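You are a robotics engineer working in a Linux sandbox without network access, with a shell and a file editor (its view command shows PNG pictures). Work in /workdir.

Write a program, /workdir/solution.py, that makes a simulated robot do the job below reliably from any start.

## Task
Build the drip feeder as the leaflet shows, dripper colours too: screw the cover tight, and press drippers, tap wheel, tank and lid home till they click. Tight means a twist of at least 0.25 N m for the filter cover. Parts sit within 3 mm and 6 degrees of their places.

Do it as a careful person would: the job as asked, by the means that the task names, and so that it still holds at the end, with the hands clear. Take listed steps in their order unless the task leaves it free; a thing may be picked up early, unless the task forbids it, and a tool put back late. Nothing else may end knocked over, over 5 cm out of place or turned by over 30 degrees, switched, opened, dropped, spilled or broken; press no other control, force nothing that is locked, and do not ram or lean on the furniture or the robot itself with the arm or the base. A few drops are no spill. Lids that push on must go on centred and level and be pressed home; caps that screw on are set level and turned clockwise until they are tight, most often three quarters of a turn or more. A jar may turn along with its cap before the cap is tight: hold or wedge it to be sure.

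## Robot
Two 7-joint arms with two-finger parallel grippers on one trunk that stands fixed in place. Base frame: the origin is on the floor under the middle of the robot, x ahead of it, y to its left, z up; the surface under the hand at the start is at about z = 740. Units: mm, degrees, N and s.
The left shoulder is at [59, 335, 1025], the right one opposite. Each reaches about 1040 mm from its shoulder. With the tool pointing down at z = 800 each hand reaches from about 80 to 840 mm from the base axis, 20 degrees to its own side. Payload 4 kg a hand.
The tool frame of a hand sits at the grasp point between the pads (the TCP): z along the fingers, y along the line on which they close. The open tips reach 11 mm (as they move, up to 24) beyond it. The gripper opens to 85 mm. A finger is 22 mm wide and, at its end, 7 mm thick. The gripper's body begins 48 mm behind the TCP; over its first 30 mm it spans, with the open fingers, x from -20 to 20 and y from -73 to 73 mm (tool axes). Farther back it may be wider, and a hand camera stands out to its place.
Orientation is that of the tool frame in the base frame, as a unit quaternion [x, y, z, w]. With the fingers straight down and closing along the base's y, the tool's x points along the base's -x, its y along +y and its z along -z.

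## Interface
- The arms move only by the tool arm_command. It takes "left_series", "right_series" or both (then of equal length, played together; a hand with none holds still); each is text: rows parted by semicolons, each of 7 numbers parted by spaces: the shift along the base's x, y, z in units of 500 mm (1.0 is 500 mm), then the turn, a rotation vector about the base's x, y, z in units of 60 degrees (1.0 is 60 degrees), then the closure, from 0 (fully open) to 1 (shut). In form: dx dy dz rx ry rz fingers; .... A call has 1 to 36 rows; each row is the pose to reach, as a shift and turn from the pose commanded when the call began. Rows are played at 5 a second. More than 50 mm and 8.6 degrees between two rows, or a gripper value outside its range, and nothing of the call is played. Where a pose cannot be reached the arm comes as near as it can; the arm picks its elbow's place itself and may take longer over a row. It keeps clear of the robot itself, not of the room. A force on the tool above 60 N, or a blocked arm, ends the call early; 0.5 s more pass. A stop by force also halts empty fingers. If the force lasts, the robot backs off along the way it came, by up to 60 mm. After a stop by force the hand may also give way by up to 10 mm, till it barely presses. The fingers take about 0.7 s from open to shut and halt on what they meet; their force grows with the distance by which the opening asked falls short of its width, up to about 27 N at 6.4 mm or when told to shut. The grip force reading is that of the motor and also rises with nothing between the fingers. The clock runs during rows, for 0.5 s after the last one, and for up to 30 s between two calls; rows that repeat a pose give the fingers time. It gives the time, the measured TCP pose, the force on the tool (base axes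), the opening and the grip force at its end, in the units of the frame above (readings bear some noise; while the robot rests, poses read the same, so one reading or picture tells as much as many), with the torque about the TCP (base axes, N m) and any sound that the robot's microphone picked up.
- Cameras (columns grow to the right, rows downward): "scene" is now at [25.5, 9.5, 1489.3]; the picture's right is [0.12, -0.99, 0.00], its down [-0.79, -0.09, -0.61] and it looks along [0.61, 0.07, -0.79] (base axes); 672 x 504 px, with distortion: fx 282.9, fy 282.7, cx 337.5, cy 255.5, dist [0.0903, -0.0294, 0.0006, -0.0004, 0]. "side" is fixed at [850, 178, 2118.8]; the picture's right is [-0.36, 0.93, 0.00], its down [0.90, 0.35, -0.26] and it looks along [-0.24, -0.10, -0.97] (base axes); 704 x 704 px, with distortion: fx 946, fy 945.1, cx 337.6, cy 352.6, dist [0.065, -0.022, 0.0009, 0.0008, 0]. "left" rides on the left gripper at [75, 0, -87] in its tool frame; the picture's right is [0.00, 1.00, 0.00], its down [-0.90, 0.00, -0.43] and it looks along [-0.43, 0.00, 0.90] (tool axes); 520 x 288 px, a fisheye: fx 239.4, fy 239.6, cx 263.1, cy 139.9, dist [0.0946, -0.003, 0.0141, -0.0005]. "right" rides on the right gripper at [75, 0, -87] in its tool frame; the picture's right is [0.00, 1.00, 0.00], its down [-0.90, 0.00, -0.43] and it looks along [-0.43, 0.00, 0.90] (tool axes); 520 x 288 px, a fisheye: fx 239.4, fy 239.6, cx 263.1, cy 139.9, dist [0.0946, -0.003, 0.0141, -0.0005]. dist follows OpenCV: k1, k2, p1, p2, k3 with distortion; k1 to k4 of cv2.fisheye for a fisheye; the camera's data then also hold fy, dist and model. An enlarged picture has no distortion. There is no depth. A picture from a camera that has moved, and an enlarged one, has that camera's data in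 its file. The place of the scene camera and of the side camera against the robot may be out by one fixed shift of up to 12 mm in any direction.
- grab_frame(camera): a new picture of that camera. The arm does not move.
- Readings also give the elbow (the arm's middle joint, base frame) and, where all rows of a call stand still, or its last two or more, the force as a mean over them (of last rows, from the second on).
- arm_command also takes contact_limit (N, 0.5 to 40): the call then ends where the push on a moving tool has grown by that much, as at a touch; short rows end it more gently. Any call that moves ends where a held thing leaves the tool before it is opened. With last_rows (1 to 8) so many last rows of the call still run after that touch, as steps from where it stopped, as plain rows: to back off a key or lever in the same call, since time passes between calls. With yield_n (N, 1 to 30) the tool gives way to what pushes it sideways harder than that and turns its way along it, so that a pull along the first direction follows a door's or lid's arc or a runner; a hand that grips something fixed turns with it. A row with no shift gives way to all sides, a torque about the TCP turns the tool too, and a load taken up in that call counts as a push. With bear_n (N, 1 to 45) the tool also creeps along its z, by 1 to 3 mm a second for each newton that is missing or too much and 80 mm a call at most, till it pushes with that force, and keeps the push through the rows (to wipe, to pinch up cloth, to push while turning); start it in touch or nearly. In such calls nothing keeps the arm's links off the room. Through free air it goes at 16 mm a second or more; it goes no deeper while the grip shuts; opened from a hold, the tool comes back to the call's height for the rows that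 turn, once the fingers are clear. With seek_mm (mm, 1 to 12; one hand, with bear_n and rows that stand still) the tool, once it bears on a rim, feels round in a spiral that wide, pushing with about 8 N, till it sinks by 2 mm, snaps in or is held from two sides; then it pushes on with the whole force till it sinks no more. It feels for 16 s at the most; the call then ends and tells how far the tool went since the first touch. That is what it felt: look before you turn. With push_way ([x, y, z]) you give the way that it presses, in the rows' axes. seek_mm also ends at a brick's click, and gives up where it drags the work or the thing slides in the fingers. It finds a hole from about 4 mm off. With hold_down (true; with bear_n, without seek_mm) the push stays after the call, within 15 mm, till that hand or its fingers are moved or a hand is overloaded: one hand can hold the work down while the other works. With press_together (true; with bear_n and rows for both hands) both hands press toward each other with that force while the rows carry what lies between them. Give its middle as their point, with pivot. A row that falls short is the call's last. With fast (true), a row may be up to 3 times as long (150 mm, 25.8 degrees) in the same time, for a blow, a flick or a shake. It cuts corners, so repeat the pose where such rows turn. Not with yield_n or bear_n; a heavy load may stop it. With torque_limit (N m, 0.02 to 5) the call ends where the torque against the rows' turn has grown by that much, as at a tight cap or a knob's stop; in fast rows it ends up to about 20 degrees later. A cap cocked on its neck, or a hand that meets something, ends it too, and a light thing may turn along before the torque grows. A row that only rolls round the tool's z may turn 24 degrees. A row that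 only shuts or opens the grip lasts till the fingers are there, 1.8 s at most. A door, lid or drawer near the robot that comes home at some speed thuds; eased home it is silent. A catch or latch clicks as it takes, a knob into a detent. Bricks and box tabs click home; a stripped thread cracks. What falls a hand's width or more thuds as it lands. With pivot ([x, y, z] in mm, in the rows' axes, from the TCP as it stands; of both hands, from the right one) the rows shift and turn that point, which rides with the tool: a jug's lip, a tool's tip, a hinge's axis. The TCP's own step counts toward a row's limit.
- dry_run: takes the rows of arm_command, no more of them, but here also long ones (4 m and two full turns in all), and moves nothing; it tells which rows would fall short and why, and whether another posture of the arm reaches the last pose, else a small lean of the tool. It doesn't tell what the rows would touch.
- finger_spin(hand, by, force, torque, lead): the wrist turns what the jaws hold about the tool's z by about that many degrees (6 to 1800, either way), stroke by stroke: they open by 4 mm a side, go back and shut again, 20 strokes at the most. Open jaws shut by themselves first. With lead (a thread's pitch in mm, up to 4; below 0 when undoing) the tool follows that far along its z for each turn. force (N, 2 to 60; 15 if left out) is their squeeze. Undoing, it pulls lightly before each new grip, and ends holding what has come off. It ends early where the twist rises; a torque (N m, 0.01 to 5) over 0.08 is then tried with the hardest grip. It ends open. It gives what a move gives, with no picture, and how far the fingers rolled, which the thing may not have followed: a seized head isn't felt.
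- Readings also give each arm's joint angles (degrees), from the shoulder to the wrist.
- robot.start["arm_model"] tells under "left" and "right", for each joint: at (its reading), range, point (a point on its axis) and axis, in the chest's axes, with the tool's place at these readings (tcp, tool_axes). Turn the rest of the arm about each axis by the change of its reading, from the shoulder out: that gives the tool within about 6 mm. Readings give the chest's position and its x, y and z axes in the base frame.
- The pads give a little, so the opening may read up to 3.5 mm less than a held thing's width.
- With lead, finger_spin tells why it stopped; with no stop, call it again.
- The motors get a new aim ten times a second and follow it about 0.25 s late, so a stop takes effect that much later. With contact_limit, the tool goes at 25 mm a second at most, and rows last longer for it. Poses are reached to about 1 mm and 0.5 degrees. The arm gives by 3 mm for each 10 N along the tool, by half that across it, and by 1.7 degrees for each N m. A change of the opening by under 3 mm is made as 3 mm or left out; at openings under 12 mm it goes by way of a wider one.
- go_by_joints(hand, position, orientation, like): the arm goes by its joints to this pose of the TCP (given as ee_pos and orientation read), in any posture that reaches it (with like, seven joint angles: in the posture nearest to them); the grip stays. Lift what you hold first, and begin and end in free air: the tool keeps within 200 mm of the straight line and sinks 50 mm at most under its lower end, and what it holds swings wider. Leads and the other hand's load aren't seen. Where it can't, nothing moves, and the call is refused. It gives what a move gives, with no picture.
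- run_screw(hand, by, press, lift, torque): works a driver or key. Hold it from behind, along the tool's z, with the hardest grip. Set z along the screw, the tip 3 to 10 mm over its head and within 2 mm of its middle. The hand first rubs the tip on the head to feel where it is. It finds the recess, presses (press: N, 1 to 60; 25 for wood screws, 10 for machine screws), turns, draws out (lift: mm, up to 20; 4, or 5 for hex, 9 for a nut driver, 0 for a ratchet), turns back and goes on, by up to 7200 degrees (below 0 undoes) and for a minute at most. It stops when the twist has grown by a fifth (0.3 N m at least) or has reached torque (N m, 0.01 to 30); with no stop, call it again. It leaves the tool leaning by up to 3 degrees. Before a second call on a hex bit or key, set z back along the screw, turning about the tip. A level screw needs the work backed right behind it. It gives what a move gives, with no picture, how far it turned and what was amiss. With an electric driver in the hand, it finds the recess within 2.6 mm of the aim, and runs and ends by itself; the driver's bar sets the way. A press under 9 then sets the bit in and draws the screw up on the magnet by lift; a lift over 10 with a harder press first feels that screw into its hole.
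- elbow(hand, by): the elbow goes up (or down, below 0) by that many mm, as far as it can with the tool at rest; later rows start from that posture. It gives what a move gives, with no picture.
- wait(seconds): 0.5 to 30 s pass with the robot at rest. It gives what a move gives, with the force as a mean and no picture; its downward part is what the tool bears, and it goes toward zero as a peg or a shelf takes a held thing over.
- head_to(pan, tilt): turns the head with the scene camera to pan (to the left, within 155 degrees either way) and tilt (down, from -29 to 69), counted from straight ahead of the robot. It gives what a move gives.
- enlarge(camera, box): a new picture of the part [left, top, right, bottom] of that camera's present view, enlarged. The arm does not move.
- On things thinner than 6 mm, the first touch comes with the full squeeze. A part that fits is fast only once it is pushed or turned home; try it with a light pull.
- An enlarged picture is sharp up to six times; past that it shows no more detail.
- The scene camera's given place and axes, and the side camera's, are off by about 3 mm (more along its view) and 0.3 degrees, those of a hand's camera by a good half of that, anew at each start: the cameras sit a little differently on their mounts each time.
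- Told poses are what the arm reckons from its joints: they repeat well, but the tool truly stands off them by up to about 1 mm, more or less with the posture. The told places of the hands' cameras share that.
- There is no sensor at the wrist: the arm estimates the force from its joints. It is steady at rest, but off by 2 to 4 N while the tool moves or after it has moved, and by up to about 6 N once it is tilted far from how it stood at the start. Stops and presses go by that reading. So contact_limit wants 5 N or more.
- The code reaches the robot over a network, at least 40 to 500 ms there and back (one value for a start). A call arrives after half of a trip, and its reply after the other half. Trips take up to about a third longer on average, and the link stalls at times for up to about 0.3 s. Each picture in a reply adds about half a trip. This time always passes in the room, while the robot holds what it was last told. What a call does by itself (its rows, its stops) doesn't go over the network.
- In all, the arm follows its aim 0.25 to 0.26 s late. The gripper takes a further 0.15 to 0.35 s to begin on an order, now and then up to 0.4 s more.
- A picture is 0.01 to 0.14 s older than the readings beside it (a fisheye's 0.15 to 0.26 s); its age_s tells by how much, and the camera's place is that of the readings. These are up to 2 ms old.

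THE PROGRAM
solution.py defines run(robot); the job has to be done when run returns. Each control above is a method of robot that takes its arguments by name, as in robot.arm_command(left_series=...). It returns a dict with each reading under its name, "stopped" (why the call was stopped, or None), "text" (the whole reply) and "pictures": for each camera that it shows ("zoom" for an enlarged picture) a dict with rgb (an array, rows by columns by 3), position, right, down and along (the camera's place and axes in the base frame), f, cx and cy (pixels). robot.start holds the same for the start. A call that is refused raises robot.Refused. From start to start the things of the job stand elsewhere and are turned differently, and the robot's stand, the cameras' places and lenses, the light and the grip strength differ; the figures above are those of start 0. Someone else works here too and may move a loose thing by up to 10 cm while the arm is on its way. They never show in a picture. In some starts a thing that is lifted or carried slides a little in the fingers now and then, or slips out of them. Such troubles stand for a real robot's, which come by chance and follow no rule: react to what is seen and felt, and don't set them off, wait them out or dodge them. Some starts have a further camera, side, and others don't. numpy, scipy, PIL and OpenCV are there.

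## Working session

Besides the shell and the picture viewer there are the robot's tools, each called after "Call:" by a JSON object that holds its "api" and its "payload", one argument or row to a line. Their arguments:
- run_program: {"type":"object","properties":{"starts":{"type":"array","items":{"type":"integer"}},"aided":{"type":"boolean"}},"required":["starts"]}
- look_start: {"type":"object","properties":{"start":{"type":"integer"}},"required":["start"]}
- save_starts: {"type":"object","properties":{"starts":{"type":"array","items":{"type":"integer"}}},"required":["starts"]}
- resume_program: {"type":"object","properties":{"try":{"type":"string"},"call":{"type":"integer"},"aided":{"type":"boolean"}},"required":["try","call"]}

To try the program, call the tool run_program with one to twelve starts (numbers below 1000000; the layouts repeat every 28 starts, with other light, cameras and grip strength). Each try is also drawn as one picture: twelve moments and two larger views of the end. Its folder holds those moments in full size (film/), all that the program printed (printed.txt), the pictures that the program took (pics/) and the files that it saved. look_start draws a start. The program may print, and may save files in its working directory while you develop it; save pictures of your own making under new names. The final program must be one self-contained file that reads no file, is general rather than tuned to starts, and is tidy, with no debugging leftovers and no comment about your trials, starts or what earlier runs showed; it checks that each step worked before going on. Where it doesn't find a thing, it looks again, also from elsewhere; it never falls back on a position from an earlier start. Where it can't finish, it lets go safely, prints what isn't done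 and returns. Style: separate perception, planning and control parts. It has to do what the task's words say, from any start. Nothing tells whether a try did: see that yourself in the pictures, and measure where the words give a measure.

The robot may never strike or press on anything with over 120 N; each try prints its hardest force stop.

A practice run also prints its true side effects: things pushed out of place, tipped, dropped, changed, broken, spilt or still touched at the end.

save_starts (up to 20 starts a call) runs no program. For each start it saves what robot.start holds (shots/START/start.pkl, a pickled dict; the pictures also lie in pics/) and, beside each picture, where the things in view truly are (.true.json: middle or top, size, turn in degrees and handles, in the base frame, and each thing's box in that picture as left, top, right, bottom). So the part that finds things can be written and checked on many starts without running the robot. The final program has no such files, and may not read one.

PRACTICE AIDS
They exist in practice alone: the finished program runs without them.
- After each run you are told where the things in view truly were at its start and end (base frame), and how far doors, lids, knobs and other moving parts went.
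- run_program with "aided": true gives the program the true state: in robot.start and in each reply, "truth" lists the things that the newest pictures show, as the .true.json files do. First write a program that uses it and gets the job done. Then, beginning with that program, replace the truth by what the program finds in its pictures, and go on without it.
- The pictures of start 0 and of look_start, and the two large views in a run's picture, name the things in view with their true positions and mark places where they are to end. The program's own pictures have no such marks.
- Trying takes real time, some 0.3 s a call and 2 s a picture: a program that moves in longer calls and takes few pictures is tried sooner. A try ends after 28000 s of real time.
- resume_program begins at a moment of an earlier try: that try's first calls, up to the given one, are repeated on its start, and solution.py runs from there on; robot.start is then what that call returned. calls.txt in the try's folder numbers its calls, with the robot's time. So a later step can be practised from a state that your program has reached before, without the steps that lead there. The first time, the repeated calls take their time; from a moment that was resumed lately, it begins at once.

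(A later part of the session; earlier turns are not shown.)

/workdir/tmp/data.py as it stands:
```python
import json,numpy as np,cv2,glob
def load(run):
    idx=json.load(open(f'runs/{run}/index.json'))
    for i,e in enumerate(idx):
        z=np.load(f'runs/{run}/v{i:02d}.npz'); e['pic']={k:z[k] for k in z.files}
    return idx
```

```bash
cd /workdir && cat src/e2_grasps.py src/f_control.py
```

```text
# ----------------------------------------------------------------------------------------
# Planning: grasps
# ----------------------------------------------------------------------------------------

STANDOFF = 70.0     # how far back from a grasp the hand stops to look
HOVER = 22.0        # how far above its mate's rim a part is held to be lined up
FINGER_ROOM = 3.0   # how far each finger opens to let go
GRAZE = 2.0         # fingers that come down to a part need that much less room beneath them
ROOMS = ((8.0, 0.0), (5.0, 0.5), (2.8, 1.5))   # gaps for the open fingers beside a part, and their costs
AZIMUTHS = np.arange(0.0, 360.0, 10.0)


@dataclass(eq=False)
class Holds:
    """Ways to hold a part by its sides, all with the same lean of the tool from the part's axis."""
    lean: float
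    width: float
    middles: np.ndarray   # of the part, in the tool frame
    costs: np.ndarray

    def poses(self, part):
        """Tool places [hold, azimuth] and tool axes [azimuth], all round the part's axis."""
        R = np.array([*basis(part.axis), part.axis]).T @ turn(UP, AZIMUTHS) @ tool_axes(0.0, self.lean)
        return part.centre - (R @ self.middles.T).transpose(2, 0, 1), R

    def only(self, chosen):
        return replace(self, middles=self.middles[chosen], costs=self.costs[chosen])


@dataclass
class Grasp:
    """Which arm takes a part and where, how wide it opens for it, and where it takes it to."""
    arm: object
    part: Part
    tool: Frame
    width: float
    opening: float
    goal: Frame
    seat: Part   # None if the part is only laid out in the open
    cost: float

    @property
    def standoff(self):
        return self.tool.shifted(-STANDOFF * self.tool.R[:, 2])


@cache
def list_holds(shape):
    """Holds with enough of the pads on the part and nothing else of the gripper near it, best first."""
    groups = {}
    leans = (-55.0, -45.0, -35.0, -24.0, -12.0, 0.0, 10.0, 20.0, 32.0, 45.0, 57.0, 67.0, 77.0, 87.0)
    for (low, high, band_cost), lean in itertools.product(FITTINGS[shape].bands, leans):
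        width, axis = shape.width_at((low + high) / 2), turn(Y, -lean) @ -UP
        tip, spheres = Gripper.tip(width), Gripper.spheres(width + 4)
        for aside, depth in itertools.product((-7, -3.5, 0, 3.5, 7), (0.5, 2, 4, 6, 9, 13)):
            middle = vec(aside, 0, tip - depth) - axis * (low + high) / 2
            line = middle + np.linspace(low, high, 24)[:, None] * axis
            contact = np.clip(np.minimum(11 - np.abs(line[:, 0]), tip - line[:, 2]) / 4, 0, 1).mean() * (high - low)
            solids = Part(shape, "", middle, axis).solids()
            if contact > 3 and clearance(solids, np.zeros((1, 3)), np.eye(3)[None], spheres)[0] > 1.2:
                cost = band_cost + 3 * shortfall(contact, min(high - low, 14)) + abs(aside) / 14
                groups.setdefault((lean, width), []).append((middle, cost + max(lean / 60, -lean / 30)))
    holds = [Holds(*key, *map(np.array, zip(*group))) for key, group in groups.items()]
    return sorted(holds, key=lambda group: group.costs.min())


def list_pinches(part):
    """Poses in which level fingers close on two opposite spots of a part: (cost, pose, width), best first."""
    rims = np.array(part.hulls()).reshape(-1, 2, 24, 3)
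    points = np.vstack([(rims[:, 0] + share * (rims[:, 1] - rims[:, 0])).reshape(-1, 3) for share in np.linspace(0, 1, 11)])
    pinches = []
    yaws = np.degrees(np.arctan2(part.axis[1], part.axis[0])) + np.arange(0.0, 360.0, 5.0)
    for yaw, lean in [*itertools.product(yaws, [0.0]), *itertools.product(yaws[::2], (20.0, -20.0, 40.0, -40.0, 55.0, 68.0))]:
        R = tool_axes(yaw, lean)
        local = (points - part.centre) @ R
        by_its_faces = abs(R[:, 1] @ part.axis) > 0.999
        for aside, depth in itertools.product((0, -4, 4, -7, 7), (3, 5, 7.5) + (-6,) * int(by_its_faces)):
            between = local[(np.abs(local[:, 0] - aside) < 11) & (local[:, 2] < depth)]
            if not len(between):
                continue
            low, high = (between[np.abs(between[:, 1] - end) < 0.3].mean(0)
                         for end in (between[:, 1].min(), between[:, 1].max()))
            width, middle, skew = high[1] - low[1], (low + high) / 2, angle_between(high - low, Y)
            overlap = min(min(11 - abs(spot[0] - aside), depth - spot[2]) for spot in (low, high))
            if 10 < width < 72 and skew < 55 and overlap > 1:
                cost = skew / 10 + max(skew - 18, 0) / 4 + norm(middle[::2]) / 8 + 3 * shortfall(overlap, 5) + abs(lean) / 40
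                pinches.append((cost, Frame(part.centre + R @ vec(aside, middle[1], depth - Gripper.tip(width)), R), width))
    return sorted(pinches, key=lambda pinch: pinch[0])


def resting_cost(shape, axis):
    """How far a part that is let go with its axis like this is from resting in a handy way."""
    tilt = angle_between(axis, UP)
    lying = np.abs(tilt - 90) / 15
    if shape.long:
        return lying if shape.peg else np.minimum(lying, (90 - np.abs(tilt - 90)) / 5)
    return np.where(tilt < 65, tilt / 15, 5 + np.maximum(tilt - 90, 0) / 4)


class GraspPlanner:
    """Weighs the ways in which one arm can move one part: by room for the hand, posture and the way to go.

    With `close`, the hand is at the part already and is to turn only a little.
    """

    def __init__(self, world, arm, part, close=False):
        self.world, self.arm, self.part, self.close = world, arm, part, close
        self.solids = obstacles(world, arm.model, without=part)

    def finger_costs(self, p, R, width, room):
        spheres = np.vstack([Gripper.finger_spheres(opening) for opening in (width, min(width + 2 * room, 85))])
        gaps, cloth = clearance(self.solids, p, R, spheres, 4.0), clearance(self.world.heaps, p, R, spheres, 8.0)
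        return np.where(gaps > 0.7, 6 * shortfall(gaps, 3.5) ** 2 + np.minimum(3 * shortfall(cloth, 8), 9), np.inf)

    def hand_costs(self, p, R, back, first):
        """Costs of reaching these poses and those `back` from them, and the postures that it takes.

        `first` tells that they are the next poses that the arm goes to.
        """
        gaps, cloth = (np.minimum(*(clearance(solids, one, R, Gripper.body_spheres(), 20.0) for one in (p, p + back)))
                       for solids in (self.solids, self.world.heaps))
        costs = np.where(gaps > 6, 3 * shortfall(gaps, 20) ** 2 + np.minimum(2 * shortfall(cloth, 20), 9), np.inf)
        for pose in self.world.shunned:
            costs += 2.5 * (norm(p - pose.p) < 30) * (turn_between(R, pose.R) < 25)
        (joints, there), (_, before) = self.arm.model.postures(p, R), self.arm.model.postures(p + back, R)
        worst = np.maximum(there, before) + first * np.abs(joints - self.arm.joints).max(-1) / 200
        if first and self.close:
            costs += turn_between(R, self.arm.tool.R) / 30
        return costs + worst.min(1), joints[np.arange(len(p)), worst.argmin(1)]

    def rate(self, p, R, back, width, rooms, first=False):
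        """For tool places [hold, way] and axes [way]: costs, the best gaps for the fingers, and postures [way]."""
        hand, joints = self.hand_costs(p.mean(0), R, back, first)
        costs, gaps = np.full(p.shape[:2], np.inf), np.zeros(p.shape[:2])
        holds, ways = np.nonzero(np.isfinite(hand) & np.ones((len(p), 1), bool))
        for room, extra in rooms[::-1]:
            if len(holds):
                cost = hand[ways] + extra + self.finger_costs(p[holds, ways], R[ways], width, room)
                better = cost < costs[holds, ways]
                holds, ways = holds[better], ways[better]
                costs[holds, ways], gaps[holds, ways] = cost[better], room
        return costs, gaps, joints

    def rate_taking(self, p, R, width):
        costs, gaps, joints = self.rate(p + GRAZE * UP, R, -STANDOFF * R[:, :, 2], width, ROOMS, first=True)
        return costs, np.minimum(width + 2 * gaps, 85), joints

    def rate_leaving(self, p, R, rise, width, first=False):
        costs, _, joints = self.rate(p, R, (rise + HOVER) * UP, width, [(FINGER_ROOM, 0.0)], first)
        return costs, joints

    def suits(self, R):
        """Which of these tool axes are worth weighing."""
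        return turn_between(R, self.arm.tool.R) < 22 if self.close else R[..., 2, 2] < 0.2

    def fitting(self, bound):
        """The best grasp that brings the part to its seat in one go, if it costs under `bound`."""
        part, fitting, best = self.part, FITTINGS[self.part.shape], None
        seat = next(seat for seat in self.world.seats if seat.kind == part.kind)
        ends = [part, replace(part, axis=-part.axis)] if part.shape is SCREEN else [part]
        for holds, part in itertools.product(list_holds(seat.shape), ends):
            if holds.costs.min() >= bound:
                break
            holds = holds.only(holds.costs < bound)
            p, R = holds.poses(part)
            ways = self.suits(R)
            if not ways.any():
                continue
            p, R = p[:, ways], R[ways]
            taking, openings, joints = self.rate_taking(p, R, holds.width)
            taking += holds.costs[:, None]
            chosen = np.flatnonzero(taking.min(1) < bound)
            if not len(chosen):
                continue
            goal_p, goal_R = holds.only(chosen).poses(seat)
            seating, goal_joints = self.rate_leaving(goal_p, goal_R, fitting.entry, holds.width - 3 * fitting.soft)
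            total = taking[chosen, :, None] + seating[:, None] + np.abs(joints[:, None] - goal_joints).max(-1) / 150
            h, a, b = np.unravel_index(total.argmin(), total.shape)
            if total[h, a, b] < bound:
                bound = total[h, a, b]
                best = Grasp(self.arm, part, Frame(p[chosen[h], a], R[a]), holds.width, openings[chosen[h], a],
                             Frame(goal_p[h, b], goal_R[b]), seat, bound)
        return best

    def seating(self, home, seat):
        """The best of the poses that `home` gives when turned round the seat, or None if none has room."""
        spins = turn(UP, AZIMUTHS)
        p, R = seat.centre + spins @ (home.p - seat.centre), spins @ home.R
        costs, _ = self.rate_leaving(p[None], R, FITTINGS[seat.shape].entry, self.arm.opening, first=True)
        return Frame(p[costs.argmin()], R[costs.argmin()]) if np.isfinite(costs.min()) else None

    @cached_property
    def open_place(self):
        """The nearest spot on the bare table that has room all round and is in easy reach."""
        spots = [(x, y, TABLE_Z + 8) for x in range(360, 720, 15) for y in range(-480, 481, 15)]
        spots = np.array([spot for spot in spots if inset(self.world.table, spot) > 140], float)
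        room = np.min([solid.distance(spots) for solid in self.solids[1:] + self.world.heaps], 0)
        reach = norm((spots - self.arm.model.shoulder)[:, :2])
        costs = 12 * shortfall(room, self.part.shape.half + 45) + np.abs(reach - 450) / 150
        return spots[(costs + norm(spots - self.part.centre) / 200).argmin()]

    def laying(self, tool, joints, width):
        """The best pose in which to let go of the part, held as by `tool`, in the open, and its cost."""
        load, place = self.part.moved(tool.inverse()), self.open_place
        tipped = np.array([tool_axes(0.0, lean) for lean in np.arange(-48.0, 73.0, 12.0)])
        resting = resting_cost(load.shape, tipped @ load.axis)
        best = None, np.inf
        for i in np.argsort(resting):
            if resting[i] < best[1]:
                rise = 1.5 - ((np.vstack(load.hulls()) - load.centre) @ tipped[i].T)[:, 2].min()
                R = turn(UP, AZIMUTHS) @ tipped[i]
                p = vec(*place[:2], TABLE_Z + rise) - R @ load.centre
                p[:, 2] += max(1.5 - clearance(self.solids[:1], p[:1], R[:1], Gripper.finger_spheres(width))[0], 0)
                costs, postures = self.rate_leaving(p[None], R, 0, width)
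                facing = R @ load.axis @ unit(self.arm.model.shoulder - place)
                costs = costs[0] + resting[i] + np.abs(joints - postures).max(-1) / 150 + 0.4 * (1 - facing)
                if costs.min() < best[1]:
                    best = Frame(p[costs.argmin()], R[costs.argmin()]), costs.min()
        return best

    def shifting(self, bound):
        """The best grasp that takes the part out into the open and lays it down there, if it costs under `bound`."""
        best = None
        for cost, tool, width in list_pinches(self.part):
            p, R = tool.p[None], tool.R[None]
            if cost + 1 >= bound:
                break
            if not self.suits(tool.R) or np.isinf(self.finger_costs(p + GRAZE * UP, R, width, ROOMS[-1][0])):
                continue
            taking, openings, joints = self.rate_taking(p[None], R, width)
            cost += taking[0, 0]
            if cost + 1 < bound:
                goal, laying = self.laying(tool, joints[0], width)
                if cost + laying < bound:
                    bound = cost + laying
                    best = Grasp(self.arm, self.part, tool, width, openings[0, 0], goal, None, bound)
        return best


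def plan_inspection(world, arm, point):
    """The best pose from which a hand's camera sees a point aslant."""
    R = turn(UP, AZIMUTHS) @ tool_axes(0.0, -25.0)
    p = point - 85 * R[:, :, 2]
    costs, _ = GraspPlanner(world, arm, None).hand_costs(p, R, 0 * UP, True)
    return Frame(p[costs.argmin()], R[costs.argmin()])


def plan_screwing(world, arms, middle):
    """The arm, and its poses before and at the cover with this middle, that best screw it down; None if none reaches it."""
    R, best = turn(UP, AZIMUTHS) @ tool_axes(0.0), (np.inf, None)
    place = middle + (Gripper.tip(2 * COVER.radius) - 14) * UP
    for arm, lean in itertools.product(arms, (0.0, 12.0)):
        leaning = turn(unit(cross(place - arm.model.shoulder, UP)), lean)
        before = place + leaning @ UP * 55
        planner = GraspPlanner(world, arm, None)
        costs = lean / 6 + sum(planner.hand_costs(np.tile(p, (len(R), 1)), axes, 0 * UP, True)[0]
                               for p, axes in ((place, R), (before, leaning @ R)))
        if costs.min() < best[0]:
            best = costs.min(), (arm, Frame(before, leaning @ R[costs.argmin()]), Frame(place, R[costs.argmin()]))
    return best[1]


def plan_next_grasp(world, arms, patience):
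    """The best grasp towards the next step of the leaflet, or None.

    A part goes straight to its seat if that is easy, and else into the open first.
    `patience` tells how often that has been done in vain.
    """
    planners = [GraspPlanner(world, arm, part) for part in world.loose if part.shape is world.seats[0].shape for arm in arms]
    for way, bound in ((GraspPlanner.fitting, 8.5 + 3 * patience), (GraspPlanner.shifting, 12),
                       (GraspPlanner.fitting, 25), (GraspPlanner.shifting, 35)):
        best = None
        for planner in planners:
            best = way(planner, best.cost if best else bound) or best
        if best:
            return best
    return None


# ----------------------------------------------------------------------------------------
# Control: the link to the robot, the cameras and the motions of one arm
# ----------------------------------------------------------------------------------------

class Trouble(Exception):
    """A step that did not work and may be tried again."""


class Link:
    """Calls the robot and keeps its newest readings."""

    def __init__(self, robot):
        self.robot = robot
        self.readings = dict(robot.start)
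        self.clicks = 0

    def call(self, name, **arguments):
        try:
            reply = getattr(self.robot, name)(**arguments)
        except self.robot.Refused as refusal:
            raise Trouble(f"{name} was refused: {refusal}") from refusal
        self.readings.update(reply)
        self.clicks += bool(re.search(r"^heard:.*(snap|click)", reply["text"], re.MULTILINE))
        return reply


class Camera:
    """Takes enlarged pictures. `correction` is how far it truly sits from its told place on its carrier."""

    def __init__(self, link, name, picture, carrier):
        self.link, self.name, self.carrier = link, name, carrier
        self.whole = View.of(picture)
        self.mount = carrier().inverse() @ self.whole.frame
        self.fisheye, self.distortion = picture.get("model") == "fisheye", picture.get("dist", (0, 0))[:2]
        self.correction = np.zeros(3)

    def pixels(self, points):
        """Where points show in the whole, distorted picture."""
        local = (self.carrier() @ self.mount).to_local(points)
        radius = norm(local[..., :2])[..., None] + 1e-9
        spread = np.arctan2(radius, local[..., 2:])
        spread = spread if self.fisheye else np.tan(np.minimum(spread, 0.95))
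        bent = spread * (1 + self.distortion[0] * spread ** 2 + self.distortion[1] * spread ** 4)
        return self.whole.middle + self.whole.focal * bent * local[..., :2] / radius

    def enlarge(self, middle, half):
        half = half * min(1, *((self.whole.size / 2 - 0.1) / half))
        middle = np.clip(middle, half + 0.05, self.whole.size - half - 0.05)
        reply = self.link.call("enlarge", camera=self.name, box=np.r_[middle - half, middle + half].tolist())
        view = View.of(reply["pictures"]["zoom"])
        view.frame = view.frame.shifted(self.carrier().R @ self.correction)
        return view

    def look(self, points):
        """A square picture that just holds these points."""
        pixels = self.pixels(points)
        return self.enlarge((pixels.min(0) + pixels.max(0)) / 2, np.full(2, max(*np.ptp(pixels, axis=0), 48) / 2))

    def scan(self, points, columns=3, rows=2):
        """A large picture of these points, put together from tiles."""
        pixels = np.clip(self.pixels(points), 0, self.whole.size)
        low, high = pixels.min(0), pixels.max(0)
        half = self.whole.size * (0.53 * (high - low) / (columns, rows) / self.whole.size).max()
        step = (high - low) / (columns, rows)
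        return View.mosaic([self.enlarge(low + (vec(column, row) + 0.5) * step, half)
                            for row in range(rows) for column in range(columns)])


class Arm:
    """One arm with its gripper and its camera."""

    FULL_OPENING = 85.2
    MOST_ROWS = 34   # of a call's 36, two are kept for coming to rest

    def __init__(self, link, name):
        self.link, self.name = link, name
        chest = Frame(vec(*link.readings["chest position"]), np.array(link.readings["chest axes"]).T)
        self.model = ArmModel(link.readings["arm_model"][name], chest)
        self.camera = Camera(link, name, link.robot.start["pictures"][name], lambda: self.tool)
        self.asked_opening = self.FULL_OPENING
        self.load = None   # the part in the fingers, in the tool frame

    def reading(self, key):
        return np.array(self.link.readings[f"{self.name}_{key}"], float)

    @property
    def tool(self):
        return Frame(self.reading("ee_pos"), Rotation.from_quat(self.reading("orientation")).as_matrix())

    @property
    def joints(self):
        return self.reading("joint angles")

    @property
    def opening(self):
        return float(self.reading("opening"))

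    @property
    def gripper(self):
        return Gripper(self.tool, self.opening)

    @property
    def holding(self):
        return self.load is not None and self.opening > self.asked_opening + 1

    @property
    def held(self):
        return self.load.moved(self.tool)

    def series(self, poses):
        """The rows that lead through these poses, as the argument of a call."""
        tool, closure = self.tool, 1 - self.asked_opening / self.FULL_OPENING
        rows = [(*(pose.p - tool.p) / 500, *rotvec(pose.R @ tool.R.T) / 60, closure) for pose in poses]
        return {f"{self.name}_series": ";".join(" ".join(f"{v:.6f}" for v in row) for row in rows)}

    def one_call(self, poses):
        """As many of the poses as one call can hold: its turns count from its start, up to half a turn."""
        angles = turn_between(np.array([pose.R for pose in poses[:self.MOST_ROWS]]), self.tool.R)
        return poses[:np.argmax(np.r_[angles > 165, True])]

    def can_play(self, poses):
        return "fall short" not in self.link.call("dry_run", **self.series(self.one_call(poses)))["text"]

    def play(self, poses, **options):
        """One call. A stop is trouble unless the options ask for one; then it is told."""
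        stopped = self.link.call("arm_command", **self.series(poses), **options)["stopped"]
        if stopped and not options:
            raise Trouble(f"the {self.name} arm was {stopped}")
        if self.load is not None and not self.holding:
            raise Trouble(f"the {self.load.name} is not in the fingers")
        return bool(stopped)

    def move(self, target, step=25.0, **options):
        """Go straight to a pose, `step` mm a row, easing out at the end."""
        shift, spin = target.p - self.tool.p, rotvec(target.R @ self.tool.R.T)
        count = int(np.clip(np.ceil(max(norm(shift) / step, norm(spin) / 6)), 1, self.MOST_ROWS))
        shares = np.r_[np.arange(1, count) / count, 1 - 0.3 / count, 1]
        return self.play([Frame(self.tool.p + s * shift, turns(s * spin) @ self.tool.R) for s in shares], **options)

    def shift(self, by, step=25.0, **options):
        return self.move(self.tool.shifted(by), step, **options)

    def press(self, force, **options):
        self.play([self.tool] * 8, bear_n=force, push_way=[0, 0, -1], **options)

    def set_fingers(self, opening):
        self.asked_opening = float(np.clip(opening, 0, self.FULL_OPENING))
        self.play([self.tool] * 3)

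    def release(self, opening):
        self.load = None
        self.set_fingers(opening)

    def spin(self, degrees, torque, pitch):
        """Turn a cap clockwise; tells how far the fingers rolled and whether the twist rose to `torque`."""
        text = self.link.call("finger_spin", hand=self.name, by=degrees, force=60, torque=torque, lead=pitch)["text"]
        self.asked_opening = self.opening
        rolled = re.search(r"fingers rolled: (-?[\d.]+)", text)
        return float(rolled[1]) if rolled else 0.0, "rose to the torque asked for" in text
```

```bash
cd /workdir && cat src/g_cell.py src/h_task.py
```

```text
# ----------------------------------------------------------------------------------------
# Control: moving about the table and looking at it
# ----------------------------------------------------------------------------------------

SURVEY_CORNERS = np.array([(380, -760, TABLE_Z), (380, 760, TABLE_Z), (170, 0, TABLE_Z), (1060, 0, 1010)])
CUBE = np.vstack([np.eye(3), -np.eye(3)])


class Workcell:
    """Both arms and the head, and what they have found out about the table."""

    def __init__(self, robot):
        self.link = Link(robot)
        self.arms = [Arm(self.link, name) for name in ("left", "right")]
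        self.head = None
        self.world = None
        self.doubted = []   # parts that a close look did not find where they were thought to be

    def path_planner(self, arm):
        spheres = [Gripper.spheres(arm.opening), part_spheres(arm.load) if arm.load else Gripper.finger_spheres(arm.asked_opening)]
        solids = obstacles(self.world, arm.model) + self.world.heaps if self.world else []
        return PathPlanner(arm.model, solids, np.vstack(spheres), GENTLE if arm.load else BRISK)

    def travel(self, arm, goal):
        """Bring a hand to a pose by a clear way."""
        planner, rest = self.path_planner(arm), []
        for _ in range(8):
            routes = itertools.chain([rest] if rest else [], planner.routes(arm.joints, arm.tool, goal))
            rows = next(filter(arm.can_play, itertools.islice(routes, 12)), None)
            if rows is None:
                break
            batch = arm.one_call(rows)
            arm.play(batch + 2 * batch[-1:])
            rest = rows[len(batch):]
            if not rest and arm.tool.is_near(goal, 4, 3):
                return
        raise Trouble(f"the {arm.name} hand finds no clear way")

    def withdraw(self, arm):
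        arm.shift(self.path_planner(arm).way_out(arm.joints, arm.tool), 12)

    def park(self, arm):
        place = parking_place(arm.model.side)
        if norm(arm.tool.p - place) > 20:
            goals = [Frame(place, tool_axes(yaw)) for yaw in AZIMUTHS]
            rated = [arm.model.best_posture(goal, arm.joints) for goal in goals]
            self.travel(arm, goals[np.argmin([cost + np.abs(joints - arm.joints).max() / 100 for joints, cost in rated])])

    def make_room(self, working=None):
        """Park the arms that are not the working one."""
        for arm in self.arms:
            if arm is not working:
                self.park(arm)

    def visit(self, arm, pose, opening):
        self.make_room(arm)
        arm.asked_opening = opening
        self.travel(arm, pose)

    def calibrate(self, arm):
        """Find out where a hand's camera truly sits, against one background or another."""
        for place in (parking_place(arm.model.side), vec(450, 250 * arm.model.side, 1000)):
            arm.asked_opening = 60
            self.travel(arm, Frame(place, arm.tool.R))
            view = arm.camera.look(arm.tool.to_world([(0, -45, 0), (0, 45, 0), (0, 0, 20)]))
            error = find_camera_error(view, arm.gripper)
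            if error is not None:
                arm.camera.correction = error
                return

    def overview(self, pan):
        """A large picture of the whole table from the head."""
        self.make_room()
        self.link.call("head_to", pan=pan, tilt=50)
        picture = self.link.call("grab_frame", camera="scene")["pictures"]["scene"]
        self.head = Camera(self.link, "scene", picture, lambda: Frame(np.zeros(3), np.eye(3)))
        return self.head.scan(SURVEY_CORNERS, 4, 2)

    def get_bearings(self):
        """Find the fixtures, what the leaflet asks for, and the parts."""
        self.world = None
        for arm in self.arms:
            self.calibrate(arm)
        for pan in (0, 15, -15):
            view = self.overview(pan)
            world = find_fixtures(view)
            if min(world.board.score, world.feeder.score, world.leaflet.score) > LEAST_SCORE:
                break
        else:
            raise Trouble("the board, the feeder's base or the leaflet is not to be seen")
        self.world, rough = world, world.feeder
        self.locate_feeder()
        self.head.correction = world.feeder.centre - rough.centre
        motion = Frame(self.head.correction, np.eye(3))
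        view.frame, world.leaflet = motion @ view.frame, world.leaflet.moved(motion)
        world.board = Board(Frame(vec(*motion.to_world(world.board.centre)[:2], BOARD_Z), world.board.frame.R))
        colours = self.read_leaflet(view)
        world.seats = [Part(shape, COLOURS.get(shape) or colours[i], world.feeder.frame.to_world(place), UP)
                       for shape, fitting in FITTINGS.items() for i, place in enumerate(fitting.places)]
        world.loose = find_loose(view, world, world.missing(), False)
        world.heaps = find_heaps(view, world)
        self.sweep()

    def locate_feeder(self):
        """Measure the place of the feeder's base from close by."""
        world, rough = self.world, self.world.feeder
        rise = max([200] + [part.centre[2] + part.shape.half + 80 - BOARD_Z for part in world.built])
        for arm in self.arms[::-1]:
            self.visit(arm, Frame(vec(*rough.centre[:2] - (20, 0), BOARD_Z + rise), tool_axes(180)), Arm.FULL_OPENING)
            view = arm.camera.look(rough.solids()[0].corners())
            feeder = find_fixture(view, Feeder, [vec(*rough.centre[:2], BOARD_Z)], 1)
            if feeder.score > 0.45:
                world.move_feeder(feeder)
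                return
        raise Trouble("the feeder's base is not to be made out")

    def read_leaflet(self, view):
        """The dripper colours: from the overview, from a closer picture or with a hand's camera."""
        leaflet, arm = self.world.leaflet, self.arms[1]
        panel = leaflet.sheet.to_world([(0, 0, 0), (0, -leaflet.WIDTH / 2, 0), (0, -leaflet.WIDTH / 4, leaflet.LENGTH / 3)])
        colours = read_colour_order(view, leaflet)
        if colours is None:
            self.make_room()
            colours = read_colour_order(self.head.look(panel), leaflet)
        if colours is None:
            self.visit(arm, Frame(panel.mean(0) + (-170, 0, 170), tool_axes(180, -10)), Arm.FULL_OPENING)
            colours = read_colour_order(arm.camera.look(panel), leaflet)
        if colours is None:
            raise Trouble("the leaflet's dripper colours are not to be read")
        return colours

    def survey(self):
        """Look at the whole table again."""
        self.make_room()
        world, view = self.world, self.head.scan(SURVEY_CORNERS, 4, 2)
        feeder = find_fixture(view, Feeder, [world.feeder.centre], 2)
        moved = feeder.score > LEAST_SCORE and not feeder.frame.is_near(world.feeder.frame, 5, 2)
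        if moved:
            world.move_feeder(feeder)
        world.take_in(find_loose(view, world, [seat.kind for seat in world.seats], hidden_by(view, solids_of(self.doubted))))
        world.heaps = find_heaps(view, world)
        if moved:
            self.locate_feeder()
        self.sweep()

    def sweep(self):
        """Look for the missing parts with the hands' cameras, from one place after another."""
        world = self.world
        for (x, yaw), arm, y in itertools.product(((470, 180), (640, 0), (370, 0)), self.arms, (130, 480)):
            if not world.missing():
                return
            place = vec(x, y * arm.model.side, 1030)
            self.visit(arm, Frame(place, tool_axes(yaw)), Arm.FULL_OPENING)
            view = arm.camera.scan(arm.tool.to_world((-30, 0, 290) + CUBE * (220, 300, 0)), 2, 2)
            world.loose += find_loose(view, world, world.missing(), hidden_by(view, arm.gripper.solids() + solids_of(world.loose), 3))

    def look_again(self, arm, part):
        """A loose part as a hand's camera finds it now."""
        view = arm.camera.look(part.centre + (part.shape.half + part.shape.radius + 15) * CUBE)
        self.world.forget(part)
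        found = find_again(view, self.world, part, arm.gripper)
        if found is None:
            self.doubted.append(part)
            raise Trouble(f"the {part.name} is not where it was")
        self.world.loose.append(found)
        return found

    def look_at_load(self, arm, strict=True):
        view = arm.camera.look(arm.held.centre + (arm.load.shape.size + 8) * CUBE)
        part = fit_held(view, arm.gripper, arm.held)
        if part is not None:
            arm.load = part.moved(arm.tool.inverse())
        elif strict:
            raise Trouble(f"the {arm.load.name} is not to be made out in the fingers")

    def track_feeder(self, arm, point):
        """The feeder's base is loose and creeps: find it anew, as this arm reckons it, most truly around a point."""
        world = self.world
        blockers = arm.gripper.solids() + solids_of(world.loose + ([arm.held] if arm.load else []))
        feeder = fit_feeder(arm.camera.look(point + 150 * CUBE), world, point, blockers, 12)
        if feeder is None:
            raise Trouble("the feeder is not where it was")
        world.move_feeder(feeder)
        world.move_feeder(fit_feeder(arm.camera.look(point + 65 * CUBE), world, point, blockers, 2) or feeder)

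    def look_at_seat(self, arm, seat):
        """Where the middle of the held part is to go. The seal follows the screen, which has some play."""
        self.track_feeder(arm, seat.at(-seat.shape.half))
        if seat.shape is not SEAL:
            return seat.centre
        screen = self.world.built[-1]
        blockers = arm.gripper.solids() + arm.held.solids() + self.world.feeder.solids()
        screen = fit_upright(arm.camera.look(seat.centre + 40 * CUBE), screen, blockers) or screen
        return vec(*screen.centre[:2], seat.centre[2])

    def inspect(self, arm, seat, rise=0.0):
        """Look aslant at a part that was let go, `rise` over its seat. Gives it as it sits, and whether that is right."""
        self.travel(arm, plan_inspection(self.world, arm, seat.at(seat.shape.half + rise)))
        self.track_feeder(arm, seat.centre)
        wanted = replace(seat, centre=seat.centre + rise * UP)
        view = arm.camera.look(wanted.centre + (seat.shape.size + 15) * CUBE)
        blockers = arm.gripper.solids() + self.world.floors()
        part = fit_seated(view, wanted, blockers)
        if part is None:
            return wanted, False
        if norm(cross(part.centre - wanted.centre, unit(part.centre - view.eye))) > 2.7 or angle_between(part.axis, UP) > 5.5:
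            return part, False
        return fit_upright(view, wanted, blockers) or wanted, True


# ----------------------------------------------------------------------------------------
# Control: building the feeder
# ----------------------------------------------------------------------------------------

class Builder:
    """Takes the leaflet's steps one by one, checks each, and starts a step afresh after trouble."""

    MOST_ROUNDS, MOST_SETBACKS = 80, 16
    PUSHES = (12, 18, 25, 34)   # forces (N) that are tried in turn till a part clicks
    PITCH = 3.0                 # of the cover's thread
    MOST_TURN = 1700.0          # degrees by which it is turned in one go
    SNUG, TIGHT = 0.4, 0.6      # twists (N m) that end its run down and its last pull

    def __init__(self, robot):
        self.cell = Workcell(robot)
        self.ready = False      # the table has been measured
        self.upset = False      # something went wrong, and the table has to be looked at again
        self.on_thread = False  # the cover rests on its thread and has yet to be screwed down
        self.threaded = 0.0     # how far it has been turned
        self.patience = 0       # how often a part was shifted since one was last built in
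        self.planned = []       # the tool poses of the attempt under way

    @property
    def world(self):
        return self.cell.world

    def undone(self):
        return [seat.name for seat in self.world.seats] if self.ready else ["all of the feeder"]

    def fetch(self, grasp):
        """Look at a part from close by and pick it up. Gives the grasp as made, or None if it no longer suits."""
        arm = grasp.arm
        self.cell.visit(arm, grasp.standoff, grasp.opening)
        planner = GraspPlanner(self.world, arm, self.cell.look_again(arm, grasp.part), close=True)
        grasp = (planner.fitting if grasp.seat else planner.shifting)(grasp.cost + 2.5)
        if grasp is None or not grasp.standoff.is_near(arm.tool, 30, 25):
            return None
        arm.asked_opening = grasp.opening
        arm.move(grasp.standoff)
        arm.move(grasp.tool.shifted(-30 * grasp.tool.R[:, 2]))
        if arm.move(grasp.tool, 5, contact_limit=8) and norm(arm.tool.p - grasp.tool.p) > 3:
            arm.move(grasp.standoff)
            raise Trouble(f"the fingers met something on their way to the {grasp.part.name}")
        arm.set_fingers(grasp.width - 5 if FITTINGS[grasp.part.shape].soft else 0)
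        if arm.opening < arm.asked_opening + 1:
            arm.move(grasp.standoff)
            raise Trouble(f"the fingers missed the {grasp.part.name}")
        self.world.forget(grasp.part)
        arm.load = grasp.part.moved(arm.tool.inverse())
        if grasp.seat:
            arm.load.centre[1] = 0
        arm.shift(50 * UP, 15)
        return grasp

    def lay_down(self, arm, goal):
        self.cell.travel(arm, goal.shifted(HOVER * UP))
        arm.move(goal, 5, contact_limit=6)
        part = arm.held
        self.world.loose.append(part)
        arm.release(arm.opening + 16)
        self.cell.withdraw(arm)
        self.cell.look_again(arm, part)

    def line_up(self, arm, seat):
        """Bring the held part just over its mate. Gives the tool pose that would put it home."""
        entry = FITTINGS[seat.shape].entry
        for _ in range(4):
            self.cell.look_at_load(arm)
            part, target = arm.held, self.cell.look_at_seat(arm, seat)
            home = arm.tool.turned(align(part.axis, UP), part.centre).shifted(target - part.centre)
            above = home.shifted((entry + 7) * UP)
            settled = arm.tool.is_near(above, 2, 4)
            if not arm.tool.is_near(home.shifted((arm.tool.p - home.p) * UP), 5, 10):
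                home = GraspPlanner(self.world, arm, part, close=True).seating(home, replace(seat, centre=target))
                if home is None:
                    raise Trouble(f"the {part.name} has slid too far in the fingers")
                self.cell.travel(arm, home.shifted((entry + HOVER) * UP))
            else:
                arm.move(above, 8)
                if settled:
                    return home
        raise Trouble(f"the {seat.name} does not come to rest over its place")

    def insert(self, arm, home, fitting):
        """Lower the held part into its seat and press it home if it is to click. Tells whether it got there."""
        def deep():
            return (arm.tool.p - home.p)[2] < fitting.thread + 3.5

        clicks = self.cell.link.clicks
        arm.move(home.shifted((fitting.thread - (6 if fitting.clicks else 2)) * UP), 2.5, contact_limit=6)
        if not deep() and not fitting.soft:
            arm.press(self.PUSHES[0], seek_mm=4)
        for force in self.PUSHES:
            if fitting.clicks and self.cell.link.clicks == clicks and (arm.tool.p - home.p)[2] < 6:
                arm.press(force)
        return self.cell.link.clicks > clicks if fitting.clicks else deep()

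    def install(self, grasp):
        arm, seat, fitting = grasp.arm, grasp.seat, FITTINGS[grasp.seat.shape]
        hover = (fitting.entry + HOVER) * UP
        self.cell.travel(arm, grasp.goal.shifted(hover))
        for _ in range(3):
            home = self.line_up(arm, seat)
            if self.insert(arm, home, fitting):
                break
            arm.move(home.shifted(hover), 8)
        else:
            raise Trouble(f"the {seat.name} does not go home")
        part = replace(seat, centre=seat.centre + fitting.thread * UP, spoke=arm.held.spoke)
        if fitting.clicks:
            self.tick_off(seat, part)
        else:
            self.world.loose.append(part)
        arm.release(grasp.width + 2 * FINGER_ROOM)
        self.cell.withdraw(arm)
        if not fitting.clicks:
            part = self.check_seated(arm, seat, fitting.thread)
            self.on_thread = bool(fitting.thread)
            if not self.on_thread:
                self.tick_off(seat, part)

    def check_seated(self, arm, seat, rise):
        """The part that was let go at this seat, as it sits there. It counts as loose until it is ticked off."""
        part, right = self.cell.inspect(arm, seat, rise)
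        self.world.loose = [other for other in self.world.loose if other.shape is not seat.shape] + [part]
        if not right:
            raise Trouble(f"the {seat.name} does not sit right")
        return part

    def tick_off(self, seat, part):
        self.world.forget(part)
        self.world.seats.remove(seat)
        self.world.built.append(part)
        self.patience, self.cell.doubted, self.world.shunned = 0, [], []

    def screw_cover(self):
        """Screw the cover down. If it jams on the way, it is undone again, to be set on afresh."""
        seat = self.world.seats[0]
        plan = plan_screwing(self.world, self.cell.arms, seat.at(FITTINGS[COVER].thread))
        if plan is None:
            raise Trouble("no hand reaches the filter cover from above")
        arm, before, there = plan
        self.planned, place = [before, there], seat.centre
        self.cell.visit(arm, before, 2 * COVER.radius + 18)
        self.cell.track_feeder(arm, seat.centre)
        before, there = before.shifted(seat.centre - place), there.shifted(seat.centre - place)
        if arm.move(there, 5, contact_limit=8) and norm(arm.tool.p - there.p) > 3:
            arm.move(before)
            raise Trouble("the fingers met something on their way to the filter cover")
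        tight, turned = False, 0.0
        while not tight and turned < self.MOST_TURN - 10:
            rolled, snug = arm.spin(self.MOST_TURN - turned, self.SNUG, self.PITCH)
            tight, turned = snug and rolled < 10, turned + max(rolled, 30)
            if snug:
                arm.spin(20, self.TIGHT, self.PITCH)
        self.threaded += turned
        if tight and self.threaded < 180 * FITTINGS[COVER].thread / self.PITCH:
            arm.spin(-self.threaded - 90, 1.0, -self.PITCH)
            arm.release(2 * COVER.radius + 18)
            self.on_thread, self.threaded = False, 0.0
        arm.move(before, 12)
        if not tight or not self.on_thread:
            raise Trouble("the filter cover does not screw down tight")
        self.tick_off(seat, self.check_seated(arm, seat, 0.0))
        self.on_thread = False

    def put_aside(self, arm):
        """Lay down in the open whatever a hand still holds."""
        if arm.load:
            self.cell.link.call("wait", seconds=1)
        if arm.holding:
            self.cell.look_at_load(arm, strict=False)
            goal, _ = GraspPlanner(self.world, arm, arm.held).laying(arm.tool, arm.joints, arm.opening)
            if goal is None:
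                raise Trouble(f"there is no room to lay the {arm.load.name} down")
            self.planned = [goal]
            self.lay_down(arm, goal)
        arm.load = None

    def advance(self):
        """Do the next thing that is to be done."""
        self.planned = []
        if not self.ready:
            self.cell.get_bearings()
            self.ready, self.upset = True, False
        if self.upset:
            for arm in self.cell.arms:
                self.put_aside(arm)
            self.cell.survey()
            self.upset = False
        if self.on_thread:
            self.screw_cover()
            return
        grasp = plan_next_grasp(self.world, self.cell.arms, self.patience)
        if grasp is None:
            raise Trouble(f"the {self.world.seats[0].name} is not found, or not within reach")
        self.planned = [grasp.tool, grasp.goal]
        grasp = self.fetch(grasp)
        if grasp and grasp.seat:
            self.install(grasp)
        elif grasp:
            self.patience += 1
            self.lay_down(grasp.arm, grasp.goal)
        else:
            self.world.shunned += self.planned[:1]

    def let_go(self, arm):
        """Free a hand for good: its load is lowered till it touches, and the hand is parked."""
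        if arm.holding:
            arm.shift((TABLE_Z - arm.held.centre[2]) * UP, 5, contact_limit=6)
            self.world.loose.append(arm.held)
            arm.release(arm.opening + 16)
            self.cell.withdraw(arm)
        arm.load = None
        self.cell.park(arm)

    def build(self):
        setbacks = 0
        for _ in range(self.MOST_ROUNDS):
            if not self.undone() or setbacks >= self.MOST_SETBACKS:
                break
            try:
                self.advance()
            except Trouble as trouble:
                print(f"Setback: {trouble}.")
                setbacks, self.upset = setbacks + 1, True
                if self.ready:
                    self.world.shunned += self.planned
        for step, arm in itertools.product((self.put_aside, self.let_go), self.cell.arms):
            try:
                step(arm)
            except Trouble as trouble:
                print(f"While clearing the hands: {trouble}.")
        print(f"Not done: {', '.join(self.undone())}." if self.undone() else "The drip feeder is built.")


def run(robot):
    Builder(robot).build()
```

```bash
cd /workdir && cat tmp/dev.py; cat tmp/lib.py; cat tmp/t43.py; cat tmp/lg.sh; ls runs | tail -15
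```

```text
# ---- dev helpers
import builtins,json,time,pickle,traceback
_log=open('log.txt','w')
np.set_printoptions(precision=1,suppress=True,linewidth=200)
def note(*a): builtins.print(*[round(x,2) if isinstance(x,float) else x for x in a],file=_log,flush=True)
def print(*a):
    note('PRINT',*a)
    if not a[0].startswith('Setback'): builtins.print(*a)
_S=dict(n=0,calls=0,link=None,views=[])
_call=Link.call
def _dev_call(self,name,**k):
    _S['link']=self; _S['calls']+=1
    try: r=_call(self,name,**k)
    except Trouble as e: note('  REFUSED',e); raise
    if name in('enlarge','grab_frame','head_to'): return r
    if name=='dry_run':
        if 'fall short' in r['text']: note('  dry',r['text'][:300].replace('\n',' '))
        return r
    hands=[h for h in('left','right') if h+'_series' in k or k.get('hand')==h]
    extra=[l for l in r['text'].split('\n') if l.strip() and not l.startswith(('left_','right_','chest','head','time','left j','right j','truth'))]
    opts={a:b for a,b in k.items() if not a.endswith('series') and a not in('hand','position','orientation','like')}
    for h in hands or ['right']:
        rows=k[h+'_series'].count(';')+1 if h+'_series' in k else name
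        note(f"  #{_S['calls']} t{r['time']:.0f} {h[0]} {rows}",*[f'{a}={b}' for a,b in opts.items()],'p',vec(*r[h+'_ee_pos']),'F',vec(*r[h+'_wrist_force']),'Tz',r[h+'_torque'][2],'o',r[h+'_opening'],'g',r[h+'_grasp_force'],*(['STOP',r['stopped']] if r['stopped'] else []),*extra)
    return r
Link.call=_dev_call
def _save(view,tag,things=(),blockers=(),**data):
    n=_S['n']; _S['n']+=1
    im=np.clip((view.rgb[:,:,::-1]/255.)**.8*255,0,255).astype(np.uint8).copy()
    for t in things:
        if t is None: continue
        for p in view.project(unhidden(*t.outline(view.eye),view.eye,blockers)[0]): cv2.circle(im,tuple(np.round(p*16).astype(int)),14,(255,0,255),-1,cv2.LINE_AA,4)
    cv2.putText(im,f'{n} {tag}',(4,22),0,.75,(0,255,255),2)
    cv2.imwrite(f'd{n:03d}.jpg',im)
    def plain(x):
        if isinstance(x,Part): return ('Part',x.shape.name,x.colour,x.centre,x.axis,x.spoke,x.score)
        if isinstance(x,Gripper): return ('Gripper',x.tool.p,x.tool.R,x.opening)
        if isinstance(x,Fixture): return (type(x).__name__,x.frame.p,x.frame.R,x.score)
        if isinstance(x,World): return ('World',plain(x.board),plain(x.feeder),plain(x.leaflet),[(h.origin,h.cell,h.outline_distance.astype(np.float32)) for h in x.heaps],plain(x.loose),plain(x.built),x.table)
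        if isinstance(x,list): return [plain(y) for y in x]
        if isinstance(x,Shape): return ('Shape',x.name)
        return x
    pickle.dump(dict(tag=tag,png=cv2.imencode('.png',view.rgb)[1],p=view.frame.p,R=view.frame.R,focal=view.focal,middle=view.middle,truth=_S['link'].readings.get('truth'),**{k:plain(x) for k,x in data.items()}),open(f'd{n:03d}.pkl','wb'))
    return n
def _true(part):
    T=[t for t in _S['link'].readings.get('truth') or [] if t['name']==part.name]
    if not T: return ''
    t=min(T,key=lambda t:norm(part.centre-t['centre'])); return f"err {part.centre-t['centre']} tilt {t['tilt']}/{angle_between(part.axis,UP):.0f}"
def _hook(name,after):
    owner,_,attr=name.rpartition('.')
    if (attr not in globals()) if not owner else not hasattr(globals()[owner],attr): return
    f=getattr(globals()[owner],attr) if owner else globals()[attr]
    def g(*a,**k):
        t=time.process_time(); r=f(*a,**k); after(r,time.process_time()-t,*a,**k); return r
    setattr(globals()[owner],attr,g) if owner else globals().__setitem__(attr,g)
def _h(r,t,view,world,part,gripper):
    n=_save(view,'again',[r],gripper.solids(),world=world,part=part,gripper=gripper)
    note(f' d{n} again',part.name,*(('moved',r.centre-part.centre,'ax',r.axis.round(2).tolist(),'s',r.score,_true(r)) if r else ('NONE',_true(part))))
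_hook('find_again',_h)
def _h(r,t,view,gripper,part):
    n=_save(view,'held',[r],gripper.solids(),part=part,gripper=gripper)
    note(f' d{n} held',*(('slid',(r.centre-part.centre)@gripper.tool.R,'swung',rotvec(align(part.axis,r.axis))@gripper.tool.R,'s',r.score,_true(r)) if r else ('NONE',_true(part))))
_hook('fit_held',_h)
def _h(r,t,view,world,wanted,hidden):
    n=_save(view,'survey',r,world=world,wanted=[(s.name,c) for s,c in wanted])
    note(f' d{n} survey {len(r)}/{len(wanted)} {t:.0f}s',[round(p.score*100) for p in r])
_hook('find_loose',_h)
def _h(g,t,*a):
    if g is None: return note('== NO GRASP',f'{t:.1f}s')
    note(f'== {g.part.name} {"fit" if g.seat else "SHIFT"} {g.arm.name} c{g.cost:.1f} at',g.part.centre,'ax',g.part.axis@g.tool.R,'mid',g.tool.to_local(g.part.centre),'open',g.opening,'z',g.tool.R[:,2],'gz',g.goal.R[:,2],f'{t:.1f}s')
_hook('plan_next_grasp',_h)
_hook('find_fixtures',lambda r,t,v: note('fixtures',r.board.score,r.feeder.score,r.leaflet.score,r.table.round().tolist()))
_hook('read_colour_order',lambda r,t,*a: note('colours',r))
_hook('Workcell.get_bearings',lambda r,t,b: note('prepared head',b.head.correction,'feeder',b.world.feeder.centre,b.world.feeder.score,'board',b.world.board.centre,'cams',*[a.camera.correction for a in b.arms]))
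_fe=fit_edges
def fit_edges(*a,**k):
    r=_S['fit']=_fe(*a,**k); return r
def _h(r,t,view,world,point,blockers,slack):
    f=_S['fit']; n=_save(view,'mate',[f.thing],blockers,world=world,point=point,gripper=_S['arm'].gripper,held=[_S['arm'].held] if _S['arm'].load else [])
    note(f' d{n} mate',r and (f.thing.centre-point,round(float(rotvec(r.frame.R@world.feeder.frame.R.T)[2]),1)),'hit',round(f.hit),'sup',f.support)
_hook('fit_feeder',_h)
def _h(r,t,view,part,blockers):
    f=_S['fit']; n=_save(view,'upright',[f.thing],blockers,part=part,gripper=_S['arm'].gripper)
    note(f' d{n} upright',part.name,r and r.centre-part.centre,'hit',round(f.hit),'sup',f.support,_true(f.thing))
_hook('fit_upright',_h)
def _h(r,t,view,part,blockers):
    n=_save(view,'seated',[r],blockers,part=part,gripper=_S['arm'].gripper)
    note(f' d{n} seated',part.name,*((r.centre-part.centre,'lean',angle_between(r.axis,UP),_true(r)) if r else ('NONE',_true(part))))
_hook('fit_seated',_h)
_play=Arm.play
def _dev_play(self,*a,**k): _S['arm']=self; return _play(self,*a,**k)
Arm.play=_dev_play
_hook('Builder.insert',lambda r,t,b,arm,home,f: note(' inserted',r,arm.tool.p-home.p))
_wp=PathPlanner.waypoints
def _dev_wp(self,*a): note('  WAYPOINTS'); return _wp(self,*a)
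PathPlanner.waypoints=_dev_wp
_run=run
def run(robot):
    try: _run(robot)
    except Exception: note(traceback.format_exc()); builtins.print('DEV CRASH')
    note('END cpu',time.process_time(),'t',_S['link'].readings['time'],'calls',_S['calls'])
import sys; sys.path.insert(0,'/workdir/tmp')
exec(compile(''.join(open(f).read() for f in sorted(__import__('glob').glob('/workdir/src/*.py'))),'/workdir/tmp/all.py','exec'))
open('/workdir/tmp/all.py','w').write(''.join(open(f).read() for f in sorted(__import__('glob').glob('/workdir/src/*.py'))))
from data import *; from mont import mont
import time
np.set_printoptions(precision=2,suppress=True,linewidth=170)
def draw(view,things,blockers=(),im=None,z=1):
    if im is None:
        im=np.clip((view.rgb[:,:,::-1]/255.)**.8*255,0,255).astype(np.uint8)
        im=cv2.resize(im,None,fx=z,fy=z,interpolation=cv2.INTER_CUBIC)
    for t in things:
        px=view.project(unhidden(*t.outline(view.eye),view.eye,blockers)[0])
        for p in px: cv2.circle(im,tuple(np.round(((p+.5)*z-.5)*16).astype(int)),16,(255,0,255),-1,cv2.LINE_AA,4)
    return im
def tool_of(e,side): return Frame(vec(*e['read'][side+'_ee_pos']),Rotation.from_quat(e['read'][side+'_orientation']).as_matrix())
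def views(run):
    idx=json.load(open(f'/workdir/runs/{run}/index.json'))
    for i,e in enumerate(idx):
        e['view']=View(cv2.imread(f'/workdir/runs/{run}/v{i:03d}.png')[:,:,::-1].copy(),Frame(vec(*e['p']),np.array(e['R'])),e['focal'],vec(*e['middle'])) if 'rgb' not in e else None
    return idx
def truth0(s):
    T={}
    for c in ('side','scene'):
        for t in json.load(open(f'/workdir/shots/{s%28}/pics/000_{c}.true.json'))['things']: T[t['name'],tuple(t.get('centre',()))]=t
    return list(T.values())
STARTS=[0,4,7,8,13,14,16,21]
import pickle,glob
SH={s.name:s for s in SEARCH_ORDER}
def table_of(c): return c[:2]+np.array([(-410,-755),(390,-755),(390,755),(-410,755)],float)
def unplain(x):
    if isinstance(x,tuple) and x and isinstance(x[0],str):
        k=x[0]
        if k=='Part': return Part(SH[x[1]],*x[2:])
        if k=='Gripper': return Gripper(Frame(x[1],x[2]),x[3])
        if k in('Board','Feeder','Leaflet'): return globals()[k](Frame(x[1],x[2]),x[3])
        if k=='World': return World(x[7] if len(x)>7 else table_of(x[1][1]),unplain(x[1]),unplain(x[2]),unplain(x[3]),[Heap(*h) for h in x[4]],unplain(x[5]),unplain(x[6]))
        if k=='Shape': return SH[x[1]]
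    if isinstance(x,list) and x and isinstance(x[0],tuple): return [unplain(y) for y in x]
    return x
def dump(f):
    d=pickle.load(open(f if f.startswith(('/','runs')) else f'/workdir/runs/{f}.pkl','rb'))
    d={k:unplain(v) for k,v in d.items()}
    d['view']=View(cv2.imdecode(d['png'],1),Frame(d['p'],d['R']),d['focal'],d['middle']); d['file']=f
    if 'world' in d and 'part' in d:
        m=[p for p in d['world'].loose if norm(p.centre-d['part'].centre)<1e-6]
        if m: d['part']=m[0]
    return d
def dumps(pat,tag):
    for f in sorted(glob.glob(f'runs/{pat}/d*.pkl')):
        if pickle.load(open(f,'rb'))['tag']==tag: yield dump(f)
def true_of(d,part):
    T=[t for t in d['truth'] or [] if t['name']==part.name]
    return min(T,key=lambda t:norm(part.centre-t['centre'])) if T else None
# survey regression: t43.py k n [pattern]
from lib import *
k,n=map(int,sys.argv[1:3]); t0=time.time()
F=sorted(glob.glob('runs/%s/d*.pkl'%(sys.argv[3] if len(sys.argv)>3 else '*_start*')))
F=[f for f in F if pickle.load(open(f,'rb'))['tag']=='survey' and '016_start5/' not in f][k::n]
for f in F:
    d=dump(f); w=d['world']; v=d['view']; st=int(re.search(r'start(\d+)',f)[1])
    head=v.eye[2]>1400
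    first=not w.built and not w.loose
    T=truth0(st) if first else d['truth']
    if not T or not head: continue
    wanted=[(SH[s],c) for s,c in d['wanted']]; w.loose=[]; w.heaps=[]
    R=w.loose=find_loose(v,w,wanted,False); H=find_heaps(v,w); out=[]
    names=Counter(Part(s,c,None,None).name for s,c in wanted)
    for r in R:
        t=min([t for t in T if t['name']==r.name],key=lambda t:norm(r.centre-t['centre']),default=None)
        e=norm(r.centre-t['centre']) if t else 999; names[r.name]-=1
        da=abs(angle_between(r.axis,UP)-t['tilt']) if t and r.shape is not SCREEN else 0
        if e>14 or da>30: out.append(f"{'FALSE' if e>40 else 'off'} {r.name} {r.centre.round()} e{e:.0f} a{da:.0f} s{r.score:.2f}")
    out+=[f'missing {k}' for k,c in names.items() if c]
    print(f[5:-4],len(wanted),f'min {min([r.score for r in R],default=0):.2f}',*out,sep=' | ',flush=True)
print('time',(time.time()-t0)/len(F))
#!/bin/bash
# lg.sh run pattern before after
sed 's/stopped in row [0-9]* ([a-z]* hand): the force on the tool changed by as much as was asked; the commanded pose now lies on the row.s line, as far along as the tool got/LIM/g' /workdir/runs/$1/log.txt | grep -E -B${3:-0} -A${4:-0} "$2" | cut -c1-${5:-200}
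016_start21
016_start24
016_start5
018_start1
018_start10
018_start11
018_start12
018_start15
018_start17
018_start18
018_start2
018_start3
018_start5
018_start6
018_start9
```

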